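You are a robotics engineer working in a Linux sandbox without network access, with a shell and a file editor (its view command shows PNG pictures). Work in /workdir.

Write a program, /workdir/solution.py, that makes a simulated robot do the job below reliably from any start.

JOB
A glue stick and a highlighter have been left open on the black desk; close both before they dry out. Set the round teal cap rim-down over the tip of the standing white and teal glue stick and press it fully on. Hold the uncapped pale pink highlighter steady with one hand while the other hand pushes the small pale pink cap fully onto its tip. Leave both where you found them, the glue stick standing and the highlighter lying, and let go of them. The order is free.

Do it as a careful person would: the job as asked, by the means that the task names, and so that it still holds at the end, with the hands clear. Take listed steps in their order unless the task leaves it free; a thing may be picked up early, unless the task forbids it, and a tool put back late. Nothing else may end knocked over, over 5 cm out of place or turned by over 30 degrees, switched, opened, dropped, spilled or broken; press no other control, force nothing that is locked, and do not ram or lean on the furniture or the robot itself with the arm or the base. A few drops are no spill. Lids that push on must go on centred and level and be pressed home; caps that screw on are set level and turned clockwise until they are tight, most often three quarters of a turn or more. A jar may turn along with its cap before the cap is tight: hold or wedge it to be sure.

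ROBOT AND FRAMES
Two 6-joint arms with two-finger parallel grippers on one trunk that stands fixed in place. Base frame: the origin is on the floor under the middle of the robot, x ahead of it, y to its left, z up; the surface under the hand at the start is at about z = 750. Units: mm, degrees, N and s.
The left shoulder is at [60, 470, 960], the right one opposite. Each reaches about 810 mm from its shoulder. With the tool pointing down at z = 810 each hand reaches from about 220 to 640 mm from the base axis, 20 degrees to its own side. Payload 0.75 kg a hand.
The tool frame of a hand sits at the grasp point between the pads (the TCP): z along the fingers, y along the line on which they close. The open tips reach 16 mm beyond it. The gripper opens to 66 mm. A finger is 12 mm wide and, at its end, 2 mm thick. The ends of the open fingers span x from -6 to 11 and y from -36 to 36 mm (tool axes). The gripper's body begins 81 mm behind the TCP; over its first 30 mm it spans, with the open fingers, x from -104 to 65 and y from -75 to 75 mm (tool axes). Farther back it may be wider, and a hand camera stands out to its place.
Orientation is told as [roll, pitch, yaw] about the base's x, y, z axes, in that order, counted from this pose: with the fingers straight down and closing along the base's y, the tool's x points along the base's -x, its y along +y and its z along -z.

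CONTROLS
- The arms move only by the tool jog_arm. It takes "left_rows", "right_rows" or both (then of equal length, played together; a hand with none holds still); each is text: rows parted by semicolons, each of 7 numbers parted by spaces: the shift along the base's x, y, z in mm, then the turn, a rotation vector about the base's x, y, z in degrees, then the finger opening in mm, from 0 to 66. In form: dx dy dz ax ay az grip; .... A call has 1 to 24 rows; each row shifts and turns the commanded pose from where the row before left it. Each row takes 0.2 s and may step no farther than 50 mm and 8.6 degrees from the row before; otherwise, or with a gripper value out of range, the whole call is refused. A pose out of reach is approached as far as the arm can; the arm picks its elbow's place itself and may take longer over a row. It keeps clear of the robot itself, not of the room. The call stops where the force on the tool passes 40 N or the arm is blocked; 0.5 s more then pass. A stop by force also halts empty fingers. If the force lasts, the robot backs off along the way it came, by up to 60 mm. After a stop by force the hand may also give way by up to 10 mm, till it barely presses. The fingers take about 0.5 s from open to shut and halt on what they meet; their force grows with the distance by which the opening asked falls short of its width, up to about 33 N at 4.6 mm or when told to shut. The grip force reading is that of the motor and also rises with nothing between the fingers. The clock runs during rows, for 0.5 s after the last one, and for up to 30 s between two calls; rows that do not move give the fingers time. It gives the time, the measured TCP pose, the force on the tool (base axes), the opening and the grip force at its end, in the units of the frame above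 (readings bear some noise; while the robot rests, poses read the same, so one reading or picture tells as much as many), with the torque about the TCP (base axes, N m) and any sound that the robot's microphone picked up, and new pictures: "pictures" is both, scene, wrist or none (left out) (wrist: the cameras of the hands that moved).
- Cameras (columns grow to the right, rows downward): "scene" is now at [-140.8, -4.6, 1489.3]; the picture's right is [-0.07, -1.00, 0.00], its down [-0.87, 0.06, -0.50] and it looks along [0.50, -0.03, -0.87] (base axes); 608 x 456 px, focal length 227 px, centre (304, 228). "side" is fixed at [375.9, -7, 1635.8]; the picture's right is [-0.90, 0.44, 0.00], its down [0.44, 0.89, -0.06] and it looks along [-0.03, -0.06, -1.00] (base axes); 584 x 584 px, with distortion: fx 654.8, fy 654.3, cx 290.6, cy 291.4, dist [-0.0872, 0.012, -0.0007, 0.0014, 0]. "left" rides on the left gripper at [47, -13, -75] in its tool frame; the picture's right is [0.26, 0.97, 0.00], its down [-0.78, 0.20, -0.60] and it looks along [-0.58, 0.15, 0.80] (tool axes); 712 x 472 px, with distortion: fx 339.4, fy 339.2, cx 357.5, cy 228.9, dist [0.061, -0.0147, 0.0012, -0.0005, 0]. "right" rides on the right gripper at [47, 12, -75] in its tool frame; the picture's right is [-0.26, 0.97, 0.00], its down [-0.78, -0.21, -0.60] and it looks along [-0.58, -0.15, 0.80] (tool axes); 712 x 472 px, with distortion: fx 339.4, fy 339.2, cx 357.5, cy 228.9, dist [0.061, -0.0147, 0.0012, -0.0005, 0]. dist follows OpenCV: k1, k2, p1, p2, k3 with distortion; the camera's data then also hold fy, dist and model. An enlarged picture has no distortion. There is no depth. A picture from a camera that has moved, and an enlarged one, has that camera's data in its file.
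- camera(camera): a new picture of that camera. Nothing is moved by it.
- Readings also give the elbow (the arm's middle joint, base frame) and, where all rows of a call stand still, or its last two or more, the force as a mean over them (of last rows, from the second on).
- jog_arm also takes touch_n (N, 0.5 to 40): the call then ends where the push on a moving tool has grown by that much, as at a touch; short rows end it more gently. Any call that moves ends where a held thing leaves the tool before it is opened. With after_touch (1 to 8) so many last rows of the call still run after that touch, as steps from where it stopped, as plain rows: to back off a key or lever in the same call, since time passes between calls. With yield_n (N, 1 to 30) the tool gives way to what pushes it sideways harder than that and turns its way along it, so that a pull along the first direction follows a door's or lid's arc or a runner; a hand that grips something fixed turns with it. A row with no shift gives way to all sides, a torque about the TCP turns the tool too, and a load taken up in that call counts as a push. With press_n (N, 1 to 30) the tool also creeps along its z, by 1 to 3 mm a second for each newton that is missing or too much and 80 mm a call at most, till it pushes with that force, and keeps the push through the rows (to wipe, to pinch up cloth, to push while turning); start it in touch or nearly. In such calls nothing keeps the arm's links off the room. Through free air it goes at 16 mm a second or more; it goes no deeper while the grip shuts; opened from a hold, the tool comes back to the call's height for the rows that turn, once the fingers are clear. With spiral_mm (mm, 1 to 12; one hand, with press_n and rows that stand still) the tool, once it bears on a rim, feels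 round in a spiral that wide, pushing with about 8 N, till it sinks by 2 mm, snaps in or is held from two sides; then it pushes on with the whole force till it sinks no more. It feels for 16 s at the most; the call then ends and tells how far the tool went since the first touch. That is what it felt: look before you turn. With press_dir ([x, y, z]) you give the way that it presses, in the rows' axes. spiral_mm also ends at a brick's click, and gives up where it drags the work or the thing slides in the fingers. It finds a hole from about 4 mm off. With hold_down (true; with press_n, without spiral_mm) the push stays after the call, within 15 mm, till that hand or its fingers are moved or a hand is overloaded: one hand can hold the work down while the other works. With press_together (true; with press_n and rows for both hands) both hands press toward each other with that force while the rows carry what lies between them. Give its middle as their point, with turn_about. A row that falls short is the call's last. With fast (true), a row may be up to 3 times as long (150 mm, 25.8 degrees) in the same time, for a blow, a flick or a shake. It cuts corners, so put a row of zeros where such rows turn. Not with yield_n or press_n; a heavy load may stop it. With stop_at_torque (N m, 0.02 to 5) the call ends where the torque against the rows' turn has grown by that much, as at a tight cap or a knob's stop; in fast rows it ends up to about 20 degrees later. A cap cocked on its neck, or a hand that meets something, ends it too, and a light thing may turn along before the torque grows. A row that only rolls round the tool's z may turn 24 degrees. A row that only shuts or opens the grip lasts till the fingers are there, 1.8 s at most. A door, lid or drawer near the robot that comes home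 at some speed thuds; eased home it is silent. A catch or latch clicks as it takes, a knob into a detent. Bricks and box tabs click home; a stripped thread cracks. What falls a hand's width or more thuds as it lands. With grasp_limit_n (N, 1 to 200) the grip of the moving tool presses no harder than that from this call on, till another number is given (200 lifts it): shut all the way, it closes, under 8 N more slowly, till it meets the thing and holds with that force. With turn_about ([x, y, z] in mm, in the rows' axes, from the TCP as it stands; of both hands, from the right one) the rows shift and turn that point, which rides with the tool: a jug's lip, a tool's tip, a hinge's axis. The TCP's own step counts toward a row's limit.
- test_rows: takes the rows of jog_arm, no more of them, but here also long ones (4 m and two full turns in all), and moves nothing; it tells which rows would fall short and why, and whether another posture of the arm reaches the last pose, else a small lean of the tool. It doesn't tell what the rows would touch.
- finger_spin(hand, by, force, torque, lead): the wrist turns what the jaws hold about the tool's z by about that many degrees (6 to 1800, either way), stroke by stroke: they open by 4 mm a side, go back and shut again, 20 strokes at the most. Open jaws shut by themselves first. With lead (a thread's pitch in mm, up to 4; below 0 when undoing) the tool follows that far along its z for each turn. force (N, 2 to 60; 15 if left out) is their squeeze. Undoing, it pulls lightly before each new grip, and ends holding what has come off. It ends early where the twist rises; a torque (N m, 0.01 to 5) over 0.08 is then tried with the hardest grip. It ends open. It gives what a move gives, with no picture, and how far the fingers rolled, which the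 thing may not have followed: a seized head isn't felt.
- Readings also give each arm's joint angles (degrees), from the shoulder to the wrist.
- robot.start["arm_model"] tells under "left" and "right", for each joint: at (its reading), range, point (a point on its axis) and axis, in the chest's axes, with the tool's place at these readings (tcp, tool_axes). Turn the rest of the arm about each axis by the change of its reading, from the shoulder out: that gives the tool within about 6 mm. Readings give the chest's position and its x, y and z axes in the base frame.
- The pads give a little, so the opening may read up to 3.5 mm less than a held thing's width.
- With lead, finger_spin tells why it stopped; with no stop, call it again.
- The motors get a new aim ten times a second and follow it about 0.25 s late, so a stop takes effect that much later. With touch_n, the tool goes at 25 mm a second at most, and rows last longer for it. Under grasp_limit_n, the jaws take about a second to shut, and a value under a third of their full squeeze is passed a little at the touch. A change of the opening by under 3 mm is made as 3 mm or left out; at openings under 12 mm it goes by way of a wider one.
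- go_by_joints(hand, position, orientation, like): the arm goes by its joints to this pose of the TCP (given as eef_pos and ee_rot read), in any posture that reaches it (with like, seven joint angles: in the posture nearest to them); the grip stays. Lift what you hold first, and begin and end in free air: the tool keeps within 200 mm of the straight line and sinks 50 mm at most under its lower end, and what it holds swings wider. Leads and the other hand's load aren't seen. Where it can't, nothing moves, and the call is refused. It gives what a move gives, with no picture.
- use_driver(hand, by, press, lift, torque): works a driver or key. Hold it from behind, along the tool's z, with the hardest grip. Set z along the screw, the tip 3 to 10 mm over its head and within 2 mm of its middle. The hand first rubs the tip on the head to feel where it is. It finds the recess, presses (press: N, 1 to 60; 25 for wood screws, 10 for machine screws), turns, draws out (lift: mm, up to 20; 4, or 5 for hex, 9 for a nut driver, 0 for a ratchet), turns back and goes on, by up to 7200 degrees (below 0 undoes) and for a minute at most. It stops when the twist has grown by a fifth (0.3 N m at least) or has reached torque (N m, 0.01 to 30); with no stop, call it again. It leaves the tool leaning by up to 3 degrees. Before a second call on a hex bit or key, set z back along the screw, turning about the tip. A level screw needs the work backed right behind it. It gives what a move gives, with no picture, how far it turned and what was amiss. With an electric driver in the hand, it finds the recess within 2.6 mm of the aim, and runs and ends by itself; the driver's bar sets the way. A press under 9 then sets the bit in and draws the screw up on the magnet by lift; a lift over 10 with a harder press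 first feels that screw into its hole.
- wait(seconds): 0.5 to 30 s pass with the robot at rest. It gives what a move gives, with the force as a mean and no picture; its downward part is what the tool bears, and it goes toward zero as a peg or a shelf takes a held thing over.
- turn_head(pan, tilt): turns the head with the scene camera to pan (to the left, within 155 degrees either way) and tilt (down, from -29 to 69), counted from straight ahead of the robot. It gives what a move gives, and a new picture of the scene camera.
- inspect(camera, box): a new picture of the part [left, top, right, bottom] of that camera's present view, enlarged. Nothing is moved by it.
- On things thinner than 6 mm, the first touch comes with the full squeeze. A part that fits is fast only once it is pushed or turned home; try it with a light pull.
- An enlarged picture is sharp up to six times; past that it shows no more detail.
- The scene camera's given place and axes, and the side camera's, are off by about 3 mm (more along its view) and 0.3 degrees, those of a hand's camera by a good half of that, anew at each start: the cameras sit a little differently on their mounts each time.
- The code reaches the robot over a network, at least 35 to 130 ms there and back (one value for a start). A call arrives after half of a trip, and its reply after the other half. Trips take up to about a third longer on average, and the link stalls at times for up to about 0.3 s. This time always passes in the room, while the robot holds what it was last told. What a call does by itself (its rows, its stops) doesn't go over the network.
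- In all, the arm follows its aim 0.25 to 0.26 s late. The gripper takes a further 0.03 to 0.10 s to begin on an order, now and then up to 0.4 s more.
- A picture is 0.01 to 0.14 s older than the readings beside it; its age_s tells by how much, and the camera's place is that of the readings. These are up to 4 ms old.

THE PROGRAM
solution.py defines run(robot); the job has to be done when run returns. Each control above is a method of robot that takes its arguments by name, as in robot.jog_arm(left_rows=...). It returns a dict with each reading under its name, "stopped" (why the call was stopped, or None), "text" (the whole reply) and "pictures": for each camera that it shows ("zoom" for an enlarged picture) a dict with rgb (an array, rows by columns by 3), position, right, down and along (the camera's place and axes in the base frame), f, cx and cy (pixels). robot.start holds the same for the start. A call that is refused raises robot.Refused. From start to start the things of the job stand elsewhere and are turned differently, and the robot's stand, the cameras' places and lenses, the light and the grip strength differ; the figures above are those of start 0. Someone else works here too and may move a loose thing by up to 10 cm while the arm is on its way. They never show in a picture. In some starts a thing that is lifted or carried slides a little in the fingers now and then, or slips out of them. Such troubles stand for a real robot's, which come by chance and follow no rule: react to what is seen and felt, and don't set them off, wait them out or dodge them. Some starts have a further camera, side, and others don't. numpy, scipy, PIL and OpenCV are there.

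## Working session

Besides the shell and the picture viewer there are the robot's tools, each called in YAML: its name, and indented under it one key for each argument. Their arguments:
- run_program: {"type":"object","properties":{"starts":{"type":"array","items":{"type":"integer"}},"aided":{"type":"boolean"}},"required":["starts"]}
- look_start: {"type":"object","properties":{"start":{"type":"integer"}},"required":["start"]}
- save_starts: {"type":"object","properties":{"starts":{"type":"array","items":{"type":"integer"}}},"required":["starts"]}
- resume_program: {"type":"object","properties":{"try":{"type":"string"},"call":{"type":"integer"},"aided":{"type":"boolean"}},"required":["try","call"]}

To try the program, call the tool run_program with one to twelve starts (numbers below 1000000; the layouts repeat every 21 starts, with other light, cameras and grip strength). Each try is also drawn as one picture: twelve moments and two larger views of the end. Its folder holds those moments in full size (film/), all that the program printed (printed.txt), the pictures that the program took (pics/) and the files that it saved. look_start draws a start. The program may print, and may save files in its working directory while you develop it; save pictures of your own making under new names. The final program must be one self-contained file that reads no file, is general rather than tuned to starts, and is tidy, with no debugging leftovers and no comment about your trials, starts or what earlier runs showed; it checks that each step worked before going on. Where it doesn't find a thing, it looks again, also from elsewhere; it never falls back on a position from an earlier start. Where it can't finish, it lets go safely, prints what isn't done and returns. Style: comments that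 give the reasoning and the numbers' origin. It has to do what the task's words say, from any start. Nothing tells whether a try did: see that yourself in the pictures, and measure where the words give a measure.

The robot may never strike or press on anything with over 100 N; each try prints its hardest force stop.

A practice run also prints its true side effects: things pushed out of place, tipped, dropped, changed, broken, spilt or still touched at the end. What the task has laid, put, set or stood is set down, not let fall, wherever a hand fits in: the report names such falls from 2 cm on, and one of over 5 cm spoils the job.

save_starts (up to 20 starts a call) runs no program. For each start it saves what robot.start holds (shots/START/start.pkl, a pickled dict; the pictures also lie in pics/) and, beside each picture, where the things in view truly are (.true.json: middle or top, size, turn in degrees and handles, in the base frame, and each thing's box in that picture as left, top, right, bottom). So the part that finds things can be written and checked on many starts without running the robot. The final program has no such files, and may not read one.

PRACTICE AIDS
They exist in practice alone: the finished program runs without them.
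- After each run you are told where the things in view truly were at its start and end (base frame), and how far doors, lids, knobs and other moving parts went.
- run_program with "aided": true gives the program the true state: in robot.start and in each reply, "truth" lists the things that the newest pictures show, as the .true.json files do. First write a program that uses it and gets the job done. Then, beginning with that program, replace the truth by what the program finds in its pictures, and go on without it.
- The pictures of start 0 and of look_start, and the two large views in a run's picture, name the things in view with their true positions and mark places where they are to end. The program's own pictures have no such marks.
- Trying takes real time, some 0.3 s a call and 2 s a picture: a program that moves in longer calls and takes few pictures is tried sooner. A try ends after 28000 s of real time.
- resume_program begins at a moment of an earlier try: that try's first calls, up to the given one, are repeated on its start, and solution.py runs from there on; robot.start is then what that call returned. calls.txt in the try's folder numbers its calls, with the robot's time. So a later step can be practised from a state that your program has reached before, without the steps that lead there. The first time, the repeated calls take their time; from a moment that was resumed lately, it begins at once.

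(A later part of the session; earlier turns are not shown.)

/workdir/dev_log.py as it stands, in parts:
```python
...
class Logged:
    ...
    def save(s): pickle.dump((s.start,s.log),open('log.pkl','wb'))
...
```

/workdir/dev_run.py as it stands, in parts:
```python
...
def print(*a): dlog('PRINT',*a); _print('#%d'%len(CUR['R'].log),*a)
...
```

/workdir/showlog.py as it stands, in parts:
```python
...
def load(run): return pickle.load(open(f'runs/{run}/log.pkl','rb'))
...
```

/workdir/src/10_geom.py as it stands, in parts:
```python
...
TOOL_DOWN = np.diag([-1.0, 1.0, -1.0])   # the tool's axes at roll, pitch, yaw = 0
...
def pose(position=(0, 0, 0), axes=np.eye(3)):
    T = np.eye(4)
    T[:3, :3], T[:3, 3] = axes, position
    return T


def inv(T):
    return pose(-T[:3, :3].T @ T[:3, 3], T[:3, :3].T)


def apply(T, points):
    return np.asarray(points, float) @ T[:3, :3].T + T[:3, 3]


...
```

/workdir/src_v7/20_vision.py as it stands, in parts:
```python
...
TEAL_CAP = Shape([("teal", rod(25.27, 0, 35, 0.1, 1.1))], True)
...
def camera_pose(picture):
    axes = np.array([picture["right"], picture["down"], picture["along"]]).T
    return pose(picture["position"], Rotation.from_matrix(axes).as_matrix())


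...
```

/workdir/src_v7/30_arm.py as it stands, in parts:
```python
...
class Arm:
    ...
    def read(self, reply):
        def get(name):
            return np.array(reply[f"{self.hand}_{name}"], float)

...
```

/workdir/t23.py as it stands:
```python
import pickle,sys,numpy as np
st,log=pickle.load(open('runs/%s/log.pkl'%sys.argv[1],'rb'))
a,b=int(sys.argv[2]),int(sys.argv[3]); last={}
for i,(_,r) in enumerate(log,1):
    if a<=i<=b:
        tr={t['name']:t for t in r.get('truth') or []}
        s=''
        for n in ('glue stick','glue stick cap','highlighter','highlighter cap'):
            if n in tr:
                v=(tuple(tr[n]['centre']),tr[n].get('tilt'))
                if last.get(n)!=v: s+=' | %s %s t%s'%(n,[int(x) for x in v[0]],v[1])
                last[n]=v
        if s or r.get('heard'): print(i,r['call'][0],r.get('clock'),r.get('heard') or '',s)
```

```bash
cd /workdir && cat > pecks.py <<'EOF'
import re,glob,sys,numpy as np
def nums(s): return [float(v) for v in re.findall(r'-?\d+\.?\d*(?:e-?\d+)?',s)]
for pat in sys.argv[2:]:
  for d in sorted(glob.glob(f'runs/{pat}_start*')):
    try: L=open(d+'/dev.txt').read().split('\n')
    except: continue
    on=False
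    for l in L:
        if '> cap_on' in l: on=sys.argv[1] in l; hand=l.split()[3][0]; seq=[]; n0=int(l[1:].split()[0]); Fz=0; continue
        if on and ' go ' in l:
            Fz=nums(l.split(' F ')[1])[2]
        if on and 'RIM' in l and l.split()[1]==hand:
            v=nums(l.split('RIM')[1]); seq.append((v[:3],v[3:5],Fz))
        if on and ('> press' in l or 'PRINT' in l):
            on=False
            tip=20.2 if 'glue' in sys.argv[1] else 22
            z=np.array([s[0][2] for s in seq]); ups=int(((z[1:]-z[:-1]>2)&(z[:-1]<tip+2)).sum())
            print(d[5:],hand,'calls',int(l[1:].split()[0])-n0,'lifts',ups,'OK' if 'press' in l else 'FAIL',' '.join('(%.1f %.1f %.1f)'%tuple(s[0]) for s in seq if tip-9<s[0][2]<tip+3)[:900])
EOF
python3 pecks.py glue 033 034 035 036 | cut -c1-420
```

```text
033_start46 l calls 95 lifts 4 OK (-2.5 0.4 22.3) (-1.9 0.2 19.4) (0.8 -1.2 19.7) (1.0 -1.1 19.5) (0.5 -1.1 19.6) (-1.6 0.7 21.1) (-1.8 0.7 22.7) (-0.9 -0.2 21.4) (-1.6 -0.3 19.4) (-0.9 -0.2 19.2) (1.0 0.2 18.7) (-0.1 -1.6 19.0) (-0.6 2.1 22.4) (-0.9 0.2 23.0) (0.2 -0.5 23.0) (-1.4 0.8 19.7) (-0.8 0.7 19.1) (-0.2 -0.1 18.4) (-0.2 -0.7 18.6) (-1.2 2.8 20.7) (-2.0 0.6 21.6) (0.4 -0.0 22.3) (0.1 0.3 19.0) (-0.4 0.6 16.3
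033_start47 l calls 32 lifts 0 OK (0.6 -0.1 20.5) (-0.6 -0.0 16.6) (-1.0 0.1 12.2)
033_start48 l calls 93 lifts 3 OK (-2.2 1.1 22.2) (-0.7 -0.2 19.2) (-0.3 -0.3 19.0) (0.5 -1.1 18.4) (0.2 -1.8 18.2) (-1.3 0.0 22.2) (-1.4 1.5 21.5) (-0.9 1.8 21.3) (0.1 -0.7 20.8) (0.5 -0.7 20.1) (0.5 -1.1 20.0) (-1.5 1.2 22.8) (0.4 -1.7 22.1) (0.8 -0.9 20.0) (1.0 -1.3 19.7) (0.8 -1.7 19.6) (0.7 -1.6 19.5) (-0.7 0.5 22.7) (-0.2 0.3 18.0) (-0.1 0.3 12.4)
033_start49 l calls 106 lifts 4 OK (-1.3 1.5 20.1) (-0.4 -0.5 18.9) (-0.5 -0.4 18.9) (-0.7 -0.3 19.1) (-0.0 -1.3 22.8) (-1.7 0.9 20.1) (0.5 -1.5 20.2) (0.5 -1.7 20.2) (0.4 -1.2 19.9) (-1.8 1.8 23.0) (-1.5 -0.7 22.4) (-1.7 -0.2 19.6) (-0.6 -0.5 19.3) (0.0 -0.5 19.2) (0.1 -1.0 19.3) (-0.2 0.7 21.6) (0.5 -1.2 19.8) (0.7 -1.2 19.8) (0.6 -1.1 19.8) (-1.1 -0.3 20.0) (-0.2 -0.7 19.1) (-0.6 -1.0 19.1)
033_start50 l calls 41 lifts 0 OK (-2.3 2.0 19.6) (-0.4 0.1 17.9) (0.0 0.4 17.6) (0.7 -0.1 17.1) (2.6 -1.0 15.5)
033_start51 l calls 64 lifts 2 OK (-0.8 1.2 20.5) (0.1 -0.7 19.4) (0.2 -0.8 19.3) (0.1 -1.0 19.3) (-0.4 -0.8 20.8) (0.1 -1.9 20.3) (-0.2 -1.0 20.4) (-0.0 -1.7 20.4) (-0.2 1.0 21.2) (-0.7 0.4 18.8) (-1.0 0.8 14.7)
033_start52 l calls 62 lifts 1 OK (-0.1 2.5 20.9) (-0.5 1.6 19.6) (-0.3 1.1 19.8) (0.5 -0.6 19.0) (-2.1 0.7 21.8) (-2.3 1.6 21.6) (-0.3 0.2 20.5) (0.4 -0.5 18.1) (-0.9 0.7 13.4)
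033_start53 l calls 69 lifts 2 OK (0.6 0.0 20.1) (0.8 -2.7 19.6) (0.6 -2.1 19.3) (0.5 -1.9 19.4) (-2.6 1.7 19.7) (-0.8 -0.2 21.4) (-0.4 1.9 19.1) (-0.5 2.2 19.3) (0.1 -0.2 18.2) (0.5 -1.1 17.7) (-0.6 -1.7 22.4) (0.6 -1.4 22.6) (-0.3 -1.2 19.7) (-0.7 0.9 19.8) (-0.4 1.1 14.5) (-0.0 0.5 12.1)
033_start54 l calls 33 lifts 0 OK (-0.3 1.3 22.0) (-0.4 -0.3 18.3) (0.2 0.9 12.9)
033_start55 l calls 184 lifts 6 OK (-2.2 0.3 19.6) (-0.3 -1.0 19.8) (-0.1 -1.0 19.8) (0.6 -0.0 19.7) (-3.3 1.7 20.0) (-1.8 1.8 21.5) (-2.1 2.0 21.6) (-2.1 -0.7 22.9) (-2.0 -0.3 20.7) (-1.8 -0.1 19.6) (-0.2 0.5 19.1) (0.2 -0.1 19.0) (-0.8 0.1 21.3) (0.8 -2.0 22.3) (-1.1 -0.3 19.6) (-0.7 0.3 19.5) (-2.5 -0.3 23.1) (-2.3 1.9 22.4) (-1.5 0.7 21.5) (0.7 1.6 19.7) (0.7 -0.0 19.3) (0.6 -0.0 19.3) (-0.1 0.9 19.7) (-3.2 -0.7 
033_start56 l calls 34 lifts 0 OK (-0.2 0.4 19.2) (0.6 -0.7 15.5) (0.2 -1.2 11.7)
033_start57 r calls 278 lifts 12 OK (0.4 -0.3 19.5) (-0.0 0.6 19.3) (1.2 0.2 19.7) (0.8 0.6 19.7) (1.6 -2.4 19.9) (1.7 -1.1 19.8) (1.0 -0.1 19.8) (1.5 0.3 19.7) (-0.2 -0.2 21.3) (0.6 0.7 20.1) (0.6 0.7 19.9) (0.3 0.4 20.1) (-0.9 -1.1 19.5) (-1.4 -1.1 21.7) (-0.6 -1.5 22.2) (-0.8 -0.5 21.0) (-0.0 1.7 20.0) (0.0 1.0 20.1) (0.2 1.9 19.7) (-0.1 -1.7 19.2) (-0.7 -1.1 22.2) (-1.5 -1.3 21.5) (-0.0 -0.6 23.1) (1.3 -0.2 19.7)
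034_start50 l calls 37 lifts 0 OK (0.2 -0.9 21.4) (-0.1 -0.6 17.3) (-0.6 0.1 11.6)
034_start58 l calls 27 lifts 0 OK (-0.8 0.5 18.2)
034_start59 l calls 115 lifts 6 OK (-2.9 2.9 20.4) (-1.1 0.9 19.0) (0.1 -0.2 16.9) (1.5 -1.2 15.2) (0.7 -1.4 15.5) (1.0 -1.3 16.3) (0.5 -1.9 22.9) (-0.8 -0.6 20.3) (-0.3 -1.4 20.1) (0.2 -1.3 19.8) (0.0 -0.8 20.0) (-2.1 1.8 22.1) (-1.0 -0.1 20.3) (0.2 -0.3 19.6) (-0.4 -0.3 19.8) (0.2 -1.2 19.4) (-1.4 0.9 22.0) (-1.7 2.6 20.9) (-0.9 0.5 23.1) (1.0 -1.4 21.0) (1.5 -2.2 19.2) (1.4 -2.1 19.4) (0.8 -1.5 19.6) (-1.2 1.1 20.
034_start60 l calls 41 lifts 0 OK (0.3 1.2 20.6) (0.3 -1.2 18.2) (-0.2 0.3 13.5)
034_start61 l calls 204 lifts 9 FAIL (0.8 -0.2 20.2) (1.3 -1.6 20.1) (1.4 -2.6 19.3) (1.8 -2.4 19.5) (3.0 -1.1 19.9) (0.9 -0.9 22.1) (1.3 -0.8 22.5) (2.7 -1.1 23.0) (2.5 -1.2 20.1) (1.8 -2.0 19.4) (2.2 -2.1 19.5) (2.3 -1.1 19.8) (3.0 -1.9 22.7) (1.1 0.5 21.3) (1.0 -0.7 19.5) (1.4 -1.6 19.4) (2.5 -3.0 19.5) (3.0 -0.5 22.7) (1.8 0.1 21.8) (1.5 -0.8 20.0) (1.5 -1.2 19.8) (1.7 -1.5 19.7) (1.2 -1.6 19.7) (2.1 -1.2 23.1) (
034_start62 r calls 130 lifts 3 OK (1.4 0.8 20.1) (1.3 1.8 20.1) (0.9 1.7 19.9) (1.1 1.5 20.0) (-1.0 -1.6 18.5) (1.1 -0.5 21.3) (-1.0 -1.3 20.6) (-0.7 -1.4 21.5) (1.3 0.6 21.4) (1.4 0.8 20.0) (1.0 0.6 20.2) (-0.3 -1.5 22.6) (-0.4 -1.1 19.9) (-0.3 -0.7 19.7) (0.2 0.8 19.1) (0.6 1.1 18.8) (-1.9 -0.1 23.0) (0.6 1.8 23.1) (0.0 -0.5 20.2) (1.1 0.6 20.0) (0.7 0.3 19.8) (0.2 0.5 20.1) (-0.4 -1.1 21.4) (-0.3 -0.9 22.5) (0.3 
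035_start48 l calls 33 lifts 0 OK (-0.2 0.8 18.1) (-0.1 -0.1 12.9)
035_start49 l calls 77 lifts 3 OK (-0.6 0.6 19.3) (0.4 -0.4 18.4) (-0.2 0.1 18.5) (0.1 -0.3 18.4) (-0.0 -0.8 20.0) (0.6 -1.2 20.0) (0.2 -0.9 19.9) (0.4 -1.2 20.0) (-1.9 0.6 20.0) (-2.0 0.2 19.7) (0.2 -0.3 19.0) (0.9 -1.9 18.6) (-1.0 0.8 21.3) (-0.2 0.0 21.6) (0.8 -0.0 20.0) (0.7 0.2 18.7) (-0.1 -0.2 16.0)
035_start59 l calls 119 lifts 5 OK (-1.6 1.1 20.2) (-0.1 0.1 19.2) (1.0 -1.7 17.7) (1.8 -0.9 17.9) (1.0 -1.9 18.4) (-1.4 -2.6 23.1) (-0.5 -0.5 20.2) (0.2 -1.6 19.7) (0.6 -1.2 19.6) (0.4 -1.0 19.7) (0.7 1.2 22.0) (0.4 1.0 20.2) (0.4 -0.3 19.6) (0.1 -1.4 19.1) (0.4 -1.1 19.1) (0.1 -1.1 23.1) (-0.1 -1.3 22.7) (-1.5 -0.2 20.1) (-1.5 -0.1 20.1) (0.5 -0.9 19.5) (0.8 -1.5 19.4) (-1.8 -1.2 22.3) (-1.2 -1.1 19.9) (-0.3 -1.8 1
035_start61 l calls 47 lifts 1 OK (0.2 -0.2 20.5) (-0.5 -0.1 19.8) (-0.5 -0.4 19.9) (0.3 -1.1 19.9) (-0.9 0.4 22.5) (1.2 1.0 18.7) (1.8 0.1 15.9)
036_start63 l calls 61 lifts 3 OK (-0.0 0.6 19.8) (0.3 -0.0 19.2) (0.7 -0.6 18.8) (0.5 0.2 18.3) (-2.3 0.4 19.1) (0.8 0.3 21.6) (1.1 -0.8 22.4) (-0.6 -0.6 18.9) (-0.0 -0.9 18.7) (-0.3 -0.9 19.0) (0.2 -1.2 18.7) (0.4 1.5 20.5) (-0.1 -0.7 20.9) (0.3 0.3 16.2)
036_start64 l calls 32 lifts 0 OK (-1.4 2.1 21.0) (0.4 0.2 18.8) (-0.5 -0.5 15.0)
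036_start65 r calls 81 lifts 3 OK (-1.4 -0.4 22.8) (0.1 -0.6 19.6) (1.4 0.4 18.4) (1.9 0.9 18.3) (-0.2 1.0 18.7) (-2.0 1.8 22.7) (-0.3 0.5 22.9) (2.2 0.1 20.6) (3.1 0.6 19.0) (-1.7 0.0 19.6) (-2.5 -1.2 20.2) (0.2 0.3 18.4) (0.9 0.6 18.2) (0.7 0.8 18.5) (-1.0 0.0 18.9) (-1.3 -0.3 13.8)
036_start66 r calls 34 lifts 0 OK (0.3 -0.5 19.0) (-1.0 -0.2 13.2)
036_start67 l calls 74 lifts 3 OK (-0.9 -0.1 19.3) (0.0 -0.2 19.0) (1.0 -1.1 18.6) (1.3 -1.6 18.1) (-0.2 -0.4 22.7) (0.5 -1.0 19.4) (0.8 -1.7 19.6) (0.9 -1.5 19.5) (0.6 -1.3 19.3) (-1.9 1.0 20.3) (-1.3 0.8 18.8) (0.1 -0.3 17.6) (0.3 -1.0 17.4) (0.9 -1.6 17.1) (-0.6 0.7 19.3) (-0.8 0.8 13.7)
036_start68 l calls 29 lifts 0 OK (-1.0 0.1 17.0) (0.8 0.5 12.5)
036_start69 l calls 26 lifts 0 OK (-0.4 -0.0 19.4) (-0.3 1.0 14.6)
036_start70 l calls 150 lifts 7 FAIL (-0.9 1.6 22.0) (-0.2 0.8 19.1) (0.4 -0.4 18.8) (0.2 -0.7 18.3) (0.8 -1.1 17.3) (0.4 -0.9 21.9) (0.6 -1.8 20.3) (0.9 -1.7 20.1) (0.7 -1.9 20.2) (-1.1 -0.1 22.8) (0.2 0.9 21.0) (0.9 1.4 20.2) (1.3 0.1 19.7) (1.3 -0.5 19.6) (0.1 -1.2 20.0) (1.5 -2.0 19.6) (2.0 -1.6 18.8) (-1.7 2.4 18.5) (0.7 1.9 19.8) (1.2 -0.4 19.7) (1.4 0.2 19.4) (1.2 -0.4 19.3) (-0.3 0.4 22.8) (0.2 1.7 20.2) (0.7
036_start71 l calls 23 lifts 0 OK (0.3 -0.3 19.9) (-0.0 0.6 12.9)
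036_start72 l calls 54 lifts 1 OK (0.8 -0.5 20.4) (1.2 -1.0 20.3) (1.0 -1.0 20.4) (1.1 -1.0 20.3) (-0.5 -0.6 20.8) (1.4 -0.6 20.0) (-0.5 0.4 20.3) (0.0 -0.5 20.3) (-2.1 0.6 21.6) (0.3 -0.8 23.1) (-0.6 0.2 18.6) (0.3 0.9 13.8)
036_start73 l calls 78 lifts 3 OK (-0.7 -0.1 22.5) (-1.0 1.2 19.8) (-0.1 -0.2 18.8) (0.8 -1.1 17.9) (-1.0 1.5 19.6) (-0.5 0.7 19.2) (0.6 -1.3 18.3) (0.9 -1.5 18.7) (2.9 -0.1 20.4) (2.8 -0.5 19.8) (1.9 -0.6 19.9) (2.3 -1.2 19.8) (-1.2 -0.3 23.1) (0.5 -1.3 21.7) (-1.0 0.5 16.0) (-0.0 0.3 12.2)
036_start78 r calls 101 lifts 4 OK (-0.3 0.7 22.1) (2.1 1.5 19.7) (2.2 2.6 19.2) (1.8 2.1 19.4) (0.8 1.6 19.7) (0.3 1.1 19.8) (-2.8 -1.2 20.7) (0.6 -0.2 22.8) (0.5 0.2 21.3) (0.1 0.2 18.9) (0.4 0.4 18.7) (0.3 0.3 18.9) (0.4 0.4 18.9) (-0.2 -0.2 22.4) (-0.2 0.8 19.7) (-0.3 0.6 19.0) (0.1 0.6 19.0) (0.9 1.4 18.7) (0.5 0.5 20.4) (0.8 -0.2 18.9) (-0.1 -2.7 20.0) (-0.3 -1.0 19.4) (-0.7 -2.7 19.7) (1.1 -0.8 19.9) (-0.8 -0.
```

```bash
cd /workdir && cat > steps.py <<'EOF'
import re,glob,sys,numpy as np
np.set_printoptions(precision=2,suppress=True)
def nums(s): return [float(v) for v in re.findall(r'-?\d+\.?\d*(?:e-?\d+)?',s)]
rows=[]
for pat in sys.argv[2:]:
  for d in sorted(glob.glob(f'runs/{pat}_start*')):
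    try: L=open(d+'/dev.txt').read().split('\n')
    except: continue
    on=False
    for l in L:
        if '> cap_on' in l: on=sys.argv[1] in l; hand=l.split()[3][0]; seq=[]; continue
        if on and ' go ' in l and 'rim' in l:
            p=nums(l.split(' go ')[1]); rim=nums(l.split('rim')[1])[:3]
            seq.append(dict(p=np.array(p[:3]),err=np.array(p[3:9]),F=np.array(p[9:12]),rim=np.array(rim),seen=None))
        if on and 'RIM' in l and l.split()[1]==hand and seq:
            seq[-1]['seen']=np.array(nums(l.split('RIM')[1])[:3])
        if on and ('> press' in l or 'PRINT' in l):
            on=False
            for a,b,c in zip(seq,seq[1:],seq[2:]):
                sh=np.array([60,470*(1 if hand=='l' else -1)]); r=c['p'][:2]-sh; r/=np.linalg.norm(r); t=np.array([-r[1],r[0]])*(1 if hand=='l' else -1)
                M=np.array([r,t])
                want=lambda u,v:(v['p']-v['err'][:3]-u['p'])
                rows.append(np.r_[want(a,b)[2],want(b,c)[2],M@b['err'][:2],b['err'][2],M@c['err'][:2],c['err'][2],b['rim'][2],c['rim'][2],M@want(b,c)[:2],b['F'][2],c['F'][2],(b['p']-a['p'])[2]])
R=np.array(rows); tip=20.2 if 'glue' in sys.argv[1] else 22
free=(R[:,8]>tip+1)&(R[:,9]>tip+0.7)&(R[:,8]<tip+14)
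down=abs(R[:,1]+4)<0.3
for name,m in (('down4 after down4',free&down&(abs(R[:,0]+4)<0.3)),('down4 after other',free&down&(abs(R[:,0]+4)>=0.3)),('down4 Fz>3',free&down&(R[:,12]>3)),('down4 Fz<0',free&down&(R[:,12]<0)),('other',free&~down)):
    X=R[m]; print(name,len(X),'mean',X[:,5:8].mean(0),'sd',X[:,5:8].std(0),'corr with prev',[round(np.corrcoef(X[:,2+k],X[:,5+k])[0,1],2) for k in range(3)],'corr z-r %.2f'%np.corrcoef(X[:,5],X[:,7])[0,1])
EOF
python3 steps.py glue 03[0-6] 02[0-9]; python3 steps.py highl 03[0-6] 02[0-9]; grep -l spiral *.py | head; grep -l spiral_mm runs/*/calls.txt | head
```

```text
down4 after down4 46 mean [0.27 0.06 1.72] sd [1.13 0.73 1.78] corr with prev [np.float64(0.22), np.float64(0.22), np.float64(-0.06)] corr z-r 0.60
down4 after other 89 mean [0.61 0.   2.16] sd [1.3  0.79 1.76] corr with prev [np.float64(-0.02), np.float64(0.24), np.float64(-0.33)] corr z-r 0.68
down4 Fz>3 40 mean [0.41 0.14 1.65] sd [1.11 0.62 1.71] corr with prev [np.float64(0.39), np.float64(0.13), np.float64(0.13)] corr z-r 0.65
down4 Fz<0 59 mean [ 0.41 -0.05  2.36] sd [1.41 0.81 1.83] corr with prev [np.float64(-0.01), np.float64(0.23), np.float64(-0.37)] corr z-r 0.74
other 844 mean [ 0.23 -0.02  0.27] sd [1.23 0.85 1.92] corr with prev [np.float64(0.33), np.float64(0.29), np.float64(0.45)] corr z-r 0.43
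down4 after down4 10 mean [ 0.46 -0.25  1.32] sd [1.15 0.82 1.76] corr with prev [np.float64(0.36), np.float64(0.69), np.float64(-0.64)] corr z-r 0.32
down4 after other 33 mean [0.41 0.15 0.83] sd [1.06 0.55 2.26] corr with prev [np.float64(0.04), np.float64(0.06), np.float64(-0.39)] corr z-r 0.58
down4 Fz>3 17 mean [-0.17  0.01 -0.31] sd [0.69 0.8  2.02] corr with prev [np.float64(0.4), np.float64(0.18), np.float64(-0.32)] corr z-r 0.26
down4 Fz<0 20 mean [1.07 0.08 1.54] sd [1.15 0.46 2.  ] corr with prev [np.float64(0.24), np.float64(0.22), np.float64(-0.27)] corr z-r 0.66
other 199 mean [ 0.48  0.15 -0.09] sd [1.08 0.66 2.07] corr with prev [np.float64(0.04), np.float64(0.1), np.float64(0.17)] corr z-r 0.50
solution.py
```

```bash
cd /workdir && ls runs | tr '\n' ' '; echo; ls; sed -n 50,56p runs/036_start70/calls.txt | cut -c1-250; grep -l "press_n" runs/*/calls.txt | head; grep -rl "spiral\|press_n" --include=*.py . | head
```

```text
003_start0 004_start0 005_start0 006_start0 007_start2 008_start0 009_start0 010_start0 011_start0 012_start0 013_start0 014_start0 015_start0 016_start0 017_start0 018_start1 018_start2 019_start1 020_start1 020_start4 021_start3 021_start5 021_start6 021_start7 021_start8 021_start9 022_start10 022_start7 022_start8 022_start9 023_start11 023_start12 023_start13 023_start14 023_start15 023_start7 024_start16 024_start17 024_start18 024_start19 025_start16 025_start17 025_start18 025_start19 025_start20 025_start21 025_start22 025_start25 026_start22 027_start21 027_start22 027_start23 027_start24 027_start26 027_start27 028_start28 028_start29 028_start30 028_start31 029_start31 029_start32 029_start33 029_start34 029_start35 030_start35 030_start36 030_start37 030_start38 030_start39 031_start40 031_start41 031_start42 031_start43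 031_start44 031_start45 032_start36 032_start37 032_start39 033_start46 033_start47 033_start48 033_start49 033_start50 033_start51 033_start52 033_start53 033_start54 033_start55 033_start56 033_start57 034_start50 034_start58 034_start59 034_start60 034_start61 034_start62 035_start48 035_start49 035_start59 035_start61 036_start63 036_start64 036_start65 036_start66 036_start67 036_start68 036_start69 036_start70 036_start71 036_start72 036_start73 036_start78 
__pycache__
b1.txt
b2.txt
bench.py
benchall.sh
build.sh
calib0.py
cmpset.py
dbg.py
dev_base.py
dev_deaf.py
dev_log.py
dev_move.py
dev_run.py
devlib.py
e1.py
ed.py
evalset.py
exp.py
exp_pick.py
ls_truth.py
mate.sh
mkset.py
mont.py
my
pecks.py
pics
runs
shots
show.sh
showfits.py
showlog.py
solution.py
src
src_v1
src_v2
src_v3
src_v4
src_v5
src_v6
src_v7
start0
steps.py
t1.py
t10.py
t11.py
t12.py
t13.py
t14.py
t15.py
t16.py
t17.py
t18.py
t19.py
t2.py
t20.py
t21.py
t22.py
t23.py
t24.py
t25.py
t26.py
t27.py
t28.py
t29.py
t3.py
t30.py
t31.py
t32.py
t33.py
t34.py
t35.py
t36.py
t37.py
t38.py
t39.py
t4.py
t40.py
t41.py
t42.py
t43.py
t44.py
t45.py
t5.py
t6.py
t7.py
t8.py
t9.py
verdict.py
vis_dev.py
50 46.0 s inspect
51 47.0 s jog_arm
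52 47.1 s inspect
53 48.1 s jog_arm
54 48.2 s inspect
55 49.3 s jog_arm
56 49.4 s inspect
./src/65_mate.py
./src_v4/70_job.py
./solution.py
./src_v7/65_mate.py
./src_v1/70_job.py
./runs/023_start14/solution.py
./runs/022_start8/solution.py
./runs/033_start46/solution.py
./runs/028_start31/solution.py
./runs/036_start72/solution.py
```

```bash
cd /workdir && grep -l "spiral_mm" runs/*/solution.py | head; echo --; grep -l "press_n" runs/*/solution.py | head; echo --; grep -l "touch_n" runs/*/solution.py | head -20; python3 t23.py 036_start70 53 63 | cut -c1-250
```

```text
--
runs/008_start0/solution.py
--
runs/008_start0/solution.py
53 jog_arm 48.1   | glue stick [396, -3, 791] t0 | glue stick cap [395, -1, 851] t0 | highlighter [258, -81, 756] t90 | highlighter cap [311, -71, 768] t0
55 jog_arm 49.3   | glue stick [397, -4, 791] t2 | glue stick cap [397, -3, 849] t0
57 jog_arm 50.6   | glue stick [397, -5, 792] t4 | glue stick cap [398, -5, 849] t1
59 jog_arm 52.0   | glue stick [397, -6, 792] t5 | glue stick cap [398, -7, 849] t1
61 jog_arm 53.3   | glue stick [398, -7, 792] t6 | glue stick cap [399, -9, 850] t0
63 jog_arm 54.7   | glue stick [395, -1, 792] t3 | glue stick cap [398, -8, 852] t1
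```

```bash
cd /workdir && sed -i 's/if tip-9<s\[0\]\[2\]<tip+3/if LO<s[0][2]<tip+3/; s/^def nums/LO=float(__import__("os").environ.get("LO",11))\ndef nums/' pecks.py && LO=0 python3 pecks.py highl 034 035 036 | cut -c1-330; LO=-5 python3 pecks.py glue 035 036 | sed -E 's/.*((\([^)]*\) ?){9})$/\1/' | cut -c1-250
```

```text
034_start50 l calls 28 lifts 0 OK (0.1 -0.0 19.8) (1.4 -0.1 15.8) (-0.1 -1.9 15.5) (-0.8 -0.1 10.4) (0.3 0.0 2.1)
034_start58 l calls 31 lifts 0 OK (1.2 -0.4 22.9) (-0.7 0.8 17.9) (0.6 0.0 12.7) (-0.1 -0.1 7.8) (-0.3 -0.1 1.7)
034_start59 l calls 37 lifts 0 OK (0.6 1.0 23.5) (-0.1 0.5 19.9) (1.1 0.5 15.5) (-0.3 0.8 9.3) (-0.2 -0.7 6.1) (-0.2 0.6 1.8)
034_start60 l calls 28 lifts 0 OK (0.1 -0.8 20.5) (-0.4 -0.5 16.4) (0.1 1.3 10.8) (-0.1 0.9 5.4) (0.1 -0.3 0.9)
034_start61 l calls 29 lifts 0 OK (-0.7 -0.3 23.6) (0.5 0.2 14.5) (0.1 1.4 7.7) (-0.2 0.2 1.2)
034_start62 l calls 30 lifts 0 OK (0.6 0.7 24.3) (-0.4 0.4 19.5) (1.0 1.1 13.1) (-1.5 -0.3 9.6) (1.0 0.8 4.0) (0.0 -0.0 1.0)
035_start48 l calls 27 lifts 0 OK (0.5 0.5 20.1) (0.3 0.0 18.6) (0.2 0.6 10.1) (0.3 1.0 3.3) (0.2 -0.7 1.0)
035_start49 l calls 32 lifts 0 OK (-0.4 0.5 22.6) (-0.1 0.8 16.2) (-1.1 -0.9 11.3) (1.1 -0.1 4.6) (0.1 -0.3 0.9)
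035_start59 l calls 111 lifts 6 OK (-1.8 0.7 22.6) (0.9 -0.0 18.4) (0.5 -0.6 13.2) (0.2 1.1 6.8) (-0.0 -0.5 4.5) (0.1 -0.3 4.3) (0.0 -0.5 4.2) (-0.1 -0.7 4.3) (0.4 0.2 7.1) (-0.8 -2.0 8.2) (0.4 -0.2 4.4) (-0.1 -0.6 4.0) (-0.3 -0.9 3.8) (-0.1 -0.7 3.9) (-1.2 -1.4 6.5) (-1.7 -0.6 8.8) (1.5 1.0 5.9) (-0.7 -0.9 10.9) (0.2 -0.1 10.4)
035_start61 l calls 28 lifts 0 OK (-0.7 -0.8 20.8) (-0.8 -0.2 17.3) (0.8 -0.4 14.4) (0.3 -0.1 5.6) (-0.3 -0.6 1.4)
036_start63 l calls 27 lifts 0 OK (-1.3 0.2 20.8) (-0.4 -0.2 15.7) (1.6 -0.0 10.3) (-0.4 0.8 5.1) (-0.1 -0.6 1.5)
036_start64 l calls 39 lifts 0 OK (0.4 -0.2 24.9) (-1.4 -3.0 24.1) (0.4 -0.1 18.7) (-0.2 -0.6 15.2) (-0.2 -0.6 11.5) (0.4 -0.3 6.9) (-0.0 -0.3 2.0)
036_start65 l calls 35 lifts 0 OK (0.3 0.2 24.4) (-0.8 -1.0 22.0) (-0.3 1.4 15.1) (0.4 0.5 10.4) (0.8 0.3 5.8) (-0.4 -0.0 1.6)
036_start66 l calls 33 lifts 0 OK (-0.6 0.0 21.1) (0.7 -0.2 11.6) (-0.5 0.2 6.4) (-0.2 0.0 2.7)
036_start67 l calls 27 lifts 0 OK (-0.7 -0.1 23.2) (-0.8 -1.8 21.0) (-0.1 -0.1 14.6) (0.4 0.3 9.0) (0.5 0.5 4.8) (0.3 -0.6 1.5)
036_start68 l calls 25 lifts 0 OK (0.0 1.3 20.0) (0.1 1.0 12.4) (1.3 0.9 4.7) (-0.1 -0.4 1.1)
036_start69 l calls 32 lifts 0 OK (0.1 -0.1 20.7) (-0.4 0.0 15.8) (-0.5 0.5 12.5) (0.5 0.5 8.0) (0.2 -0.2 1.6)
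036_start70 l calls 45 lifts 0 OK (1.8 0.4 20.8) (-0.5 -0.6 20.3) (-1.1 -0.2 18.3) (0.8 -0.5 14.1) (0.1 1.1 8.0) (0.2 -0.1 1.2)
036_start71 l calls 24 lifts 0 OK (0.3 0.8 19.1) (0.4 0.1 13.8) (0.2 0.5 7.4) (0.0 -0.1 1.1)
036_start72 l calls 39 lifts 0 OK (-0.2 0.1 24.4) (-0.1 0.8 19.6) (0.0 0.0 16.3) (0.0 -0.2 12.7) (0.2 -0.2 8.9) (0.3 0.3 1.5)
036_start73 l calls 39 lifts 0 OK (-0.0 -1.1 22.2) (-1.4 -1.3 20.0) (-0.1 -0.2 13.9) (0.3 0.4 9.2) (-0.8 0.4 2.9)
036_start78 l calls 26 lifts 0 OK (0.3 1.1 16.1) (-0.2 -0.1 10.8) (0.4 0.9 3.9) (0.1 0.0 1.2)
035_start48 l calls 33 lifts 0 OK (-0.2 0.8 18.1) (-0.1 -0.1 12.9) (-0.0 -0.4 7.2) (-0.3 -0.3 1.3)
(0.9 -1.9 18.6) (-1.0 0.8 21.3) (-0.2 0.0 21.6) (0.8 -0.0 20.0) (0.7 0.2 18.7) (-0.1 -0.2 16.0) (-0.4 0.2 9.6) (0.3 -0.4 3.7) (0.6 -1.0 1.0)
(-0.3 -1.8 19.9) (0.4 -1.3 19.7) (0.4 -1.5 19.0) (-0.6 -1.4 22.5) (-0.1 0.2 19.1) (-0.1 -0.4 14.7) (-0.6 -0.2 10.3) (0.6 0.4 6.6) (0.1 -0.2 1.7)
(-0.5 -0.1 19.8) (-0.5 -0.4 19.9) (0.3 -1.1 19.9) (-0.9 0.4 22.5) (1.2 1.0 18.7) (1.8 0.1 15.9) (-0.7 -0.3 11.0) (-1.4 0.6 5.2) (1.4 0.1 1.9)
(-0.0 -0.9 18.7) (-0.3 -0.9 19.0) (0.2 -1.2 18.7) (0.4 1.5 20.5) (-0.1 -0.7 20.9) (0.3 0.3 16.2) (-0.8 1.0 5.7) (0.6 -0.1 4.0) (-0.2 -0.0 1.3)
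036_start64 l calls 32 lifts 0 OK (-1.4 2.1 21.0) (0.4 0.2 18.8) (-0.5 -0.5 15.0) (-0.4 -0.6 10.7) (0.3 -0.0 5.9) (0.1 -0.2 1.6)
(-2.5 -1.2 20.2) (0.2 0.3 18.4) (0.9 0.6 18.2) (0.7 0.8 18.5) (-1.0 0.0 18.9) (-1.3 -0.3 13.8) (-0.6 -0.5 9.3) (-0.2 0.5 5.0) (-0.8 -0.0 1.4)
036_start66 r calls 34 lifts 0 OK (0.3 -0.5 19.0) (-1.0 -0.2 13.2) (0.3 0.3 7.6) (-0.8 -0.1 1.9)
(-1.3 0.8 18.8) (0.1 -0.3 17.6) (0.3 -1.0 17.4) (0.9 -1.6 17.1) (-0.6 0.7 19.3) (-0.8 0.8 13.7) (0.3 -1.4 10.7) (0.1 0.2 5.5) (-0.2 0.2 1.5)
036_start68 l calls 29 lifts 0 OK (-1.0 0.1 17.0) (0.8 0.5 12.5) (0.9 -1.0 9.5) (-0.5 1.1 3.6) (0.8 -0.6 1.5)
036_start69 l calls 26 lifts 0 OK (-0.4 -0.0 19.4) (-0.3 1.0 14.6) (-0.4 1.2 9.1) (-1.0 0.6 4.0) (-0.0 -0.5 1.3)
(0.7 1.0 19.7) (0.9 -0.8 18.9) (1.6 0.1 18.8) (0.3 0.5 21.6) (1.0 -1.3 19.6) (1.4 -1.6 19.3) (1.5 -2.1 19.2) (0.2 0.7 19.3) (-5.9 2.6 22.0)
036_start71 l calls 23 lifts 0 OK (0.3 -0.3 19.9) (-0.0 0.6 12.9) (-0.4 -0.3 7.1) (0.2 0.5 1.2)
(-0.5 0.4 20.3) (0.0 -0.5 20.3) (-2.1 0.6 21.6) (0.3 -0.8 23.1) (-0.6 0.2 18.6) (0.3 0.9 13.8) (0.1 1.5 8.1) (-0.5 -0.6 3.2) (-0.0 -0.2 1.5)
(2.8 -0.5 19.8) (1.9 -0.6 19.9) (2.3 -1.2 19.8) (-1.2 -0.3 23.1) (0.5 -1.3 21.7) (-1.0 0.5 16.0) (-0.0 0.3 12.2) (-1.0 0.3 7.5) (0.6 -0.1 1.7)
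(0.2 1.3 19.4) (-0.1 -0.0 19.5) (-0.7 0.2 19.8) (-2.2 -1.5 20.6) (-0.2 -0.3 18.7) (0.0 0.2 15.7) (-0.1 -1.1 9.4) (0.2 0.7 6.8) (-0.4 -0.9 1.4)
```

```bash
cd /workdir && cat > t46.py <<'EOF'
import pickle,sys,numpy as np
from PIL import Image
exec(open('src/10_geom.py').read()); exec(open('src/20_vision.py').read()); exec(open('src/30_arm.py').read())
np.set_printoptions(precision=2,suppress=True,linewidth=200)
start,log=pickle.load(open(f'runs/{sys.argv[1]}/log.pkl','rb'))
ims=[]
for n in map(int,sys.argv[3:]):
    r=log[n-1][1]
    if 'pictures' in r and r['pictures']:
        ims.append(list(r['pictures'].values())[0]['rgb'])
        for f in r.get('fits',[]):
            T=None
    k=n-1
    while sys.argv[2]+'_ee_rot' not in log[k][1]: k-=1
    q=log[k][1]; R=Rotation.from_euler('xyz',q[sys.argv[2]+'_ee_rot'],degrees=True).as_matrix()@TOOL_DOWN
    print(n,'pos',q[sys.argv[2]+'_eef_pos'],'z-comp of tool axes',R[2],'gap',q[sys.argv[2]+'_finger_gap'])
    for f in r.get('fits',[]):
        cam=camera_pose(start['pictures'][sys.argv[2]]); s=start
        R0=Rotation.from_euler('xyz',s[sys.argv[2]+'_ee_rot'],degrees=True).as_matrix()@TOOL_DOWN
        M=inv(pose(s[sys.argv[2]+'_eef_pos'],R0))@cam
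        P=M@f['C']; print('   ',f['thing'],'middle in tool',apply(P,TEAL_CAP.middle),'axis',P[:3,2])
if ims: Image.fromarray(np.hstack(ims)).save('my/t46.png')
EOF
python3 t46.py 036_start70 left 236 240 300 304
```

```text
236 pos [432.5, 54.8, 769.5] z-comp of tool axes [-0.5  -0.17 -0.85] gap 45.7
    teal cap middle in tool [10.02 -1.96  9.96] axis [-0.86  0.    0.51]
240 pos [432.1, 54.9, 769.5] z-comp of tool axes [-0.49 -0.17 -0.85] gap 46.1
    teal cap middle in tool [ 9.8  -1.64 10.13] axis [-0.86  0.    0.51]
300 pos [505.3, 160.1, 763.3] z-comp of tool axes [ 0.47 -0.15 -0.87] gap 46.1
    teal cap middle in tool [ 6.97  1.83 17.04] axis [-0.86 -0.   -0.51]
304 pos [505.9, 159.5, 763.1] z-comp of tool axes [ 0.47 -0.15 -0.87] gap 46.1
    teal cap middle in tool [ 6.85  2.29 17.2 ] axis [-0.87 -0.02 -0.49]
```

View /workdir/my/t46.png

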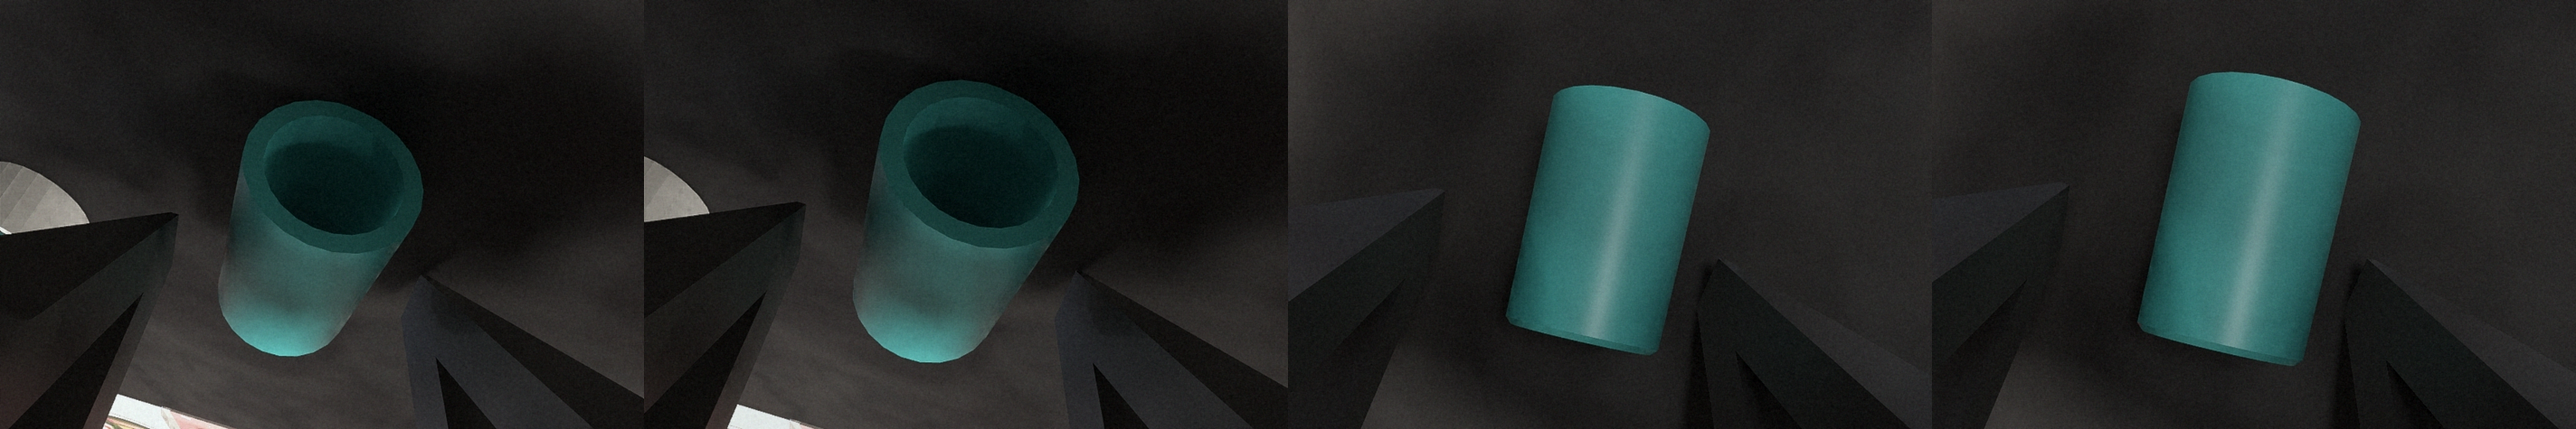

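```bash
cd /workdir && cat > picks.py <<'EOF'
import re,glob,sys,numpy as np
def nums(s): return [float(v) for v in re.findall(r'-?\d+\.?\d*(?:e-?\d+)?',s)]
for pat in sys.argv[2:]:
  for d in sorted(glob.glob(f'runs/{pat}_start*')):
    try: L=open(d+'/dev.txt').read().split('\n')
    except: continue
    on=False
    for l in L:
        if '> pick' in l: on=sys.argv[1] in l; seq=[]; continue
        if on and ' go ' in l:
            p=nums(l.split(' go ')[1])
            if p[2]-p[5]<782: seq.append('%.1f/%.0f'%(p[5],p[11]))
        if on and 'grip 0' in l:
            on=False; print(d[5:],' '.join(seq),'gap',l.split('gap')[1])
EOF
python3 picks.py "highlighter" 033 034 035 036
```

```text
033_start46 -1.1/5 gap  10.8 33.0
033_start47 -1.6/7 -0.9/4 gap  11.1 24.0
033_start48 -0.7/6 -0.7/10 gap  10.8 33.1
033_start49 -2.3/5 -0.9/5 gap  10.8 32.7
033_start50 -1.1/6 0.2/5 0.3/-0 gap  10.9 28.9
033_start51 -2.8/5 -1.0/4 gap  10.8 33.1
033_start52 -0.1/10 -0.1/10 gap  10.8 33.1
033_start53 -0.9/6 -0.8/4 gap  10.8 33.0
033_start54 -3.5/6 -1.1/3 -1.1/-6 -0.2/-7 0.4/-8 gap  10.9 22.2
033_start55 -1.2/5 gap  10.8 32.5
033_start56 -1.2/5 0.5/3 0.3/3 gap  10.9 32.8
033_start57 -0.7/5 -0.8/4 gap  10.7 31.6
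034_start50 -0.3/5 -1.0/5 gap  10.9 29.3
034_start58 0.9/6 0.2/5 gap  10.8 32.7
034_start59 0.8/4 -1.0/4 gap  10.9 32.9
034_start60 -0.2/8 -0.2/9 gap  10.8 32.8
034_start61 0.2/7 0.3/6 gap  10.9 30.1
034_start62 -0.6/5 0.1/4 gap  10.9 32.8
035_start48 -2.1/6 -1.8/-6 -1.5/-7 gap  10.8 32.9
035_start49 -1.4/6 -1.5/6 -1.2/-0 gap  10.9 33.2
035_start59 -5.2/5 -1.6/-8 -0.1/-7 gap  10.9 33.3
035_start61 0.1/9 0.3/11 gap  10.9 30.0
036_start63 1.2/10 gap  10.9 33.6
036_start64 3.5/11 3.6/17 3.6/16 2.5/20 2.4/24 2.4/25 gap  11.2 22.9
036_start65 -0.1/5 -0.3/3 -0.0/-2 gap  11.0 24.0
036_start66 1.3/12 1.3/18 1.2/18 gap  10.9 29.8
036_start66 1.8/12 1.7/16 gap  10.9 29.5
036_start66 0.8/9 0.7/9 gap  11.0 29.4
036_start67 -0.5/4 gap  10.8 33.3
036_start68 -2.3/4 -1.2/2 gap  10.8 27.1
036_start69 -0.1/7 -0.2/7 gap  10.9 30.3
036_start70 -1.3/6 -0.6/3 gap  11.0 30.8
036_start71 -0.4/7 -0.6/4 gap  10.9 25.8
036_start72 -1.2/5 gap  10.7 32.7
036_start73 -3.7/8 -1.8/-4 gap  10.8 32.7
036_start78 -0.0/5 gap  10.9 24.8
```

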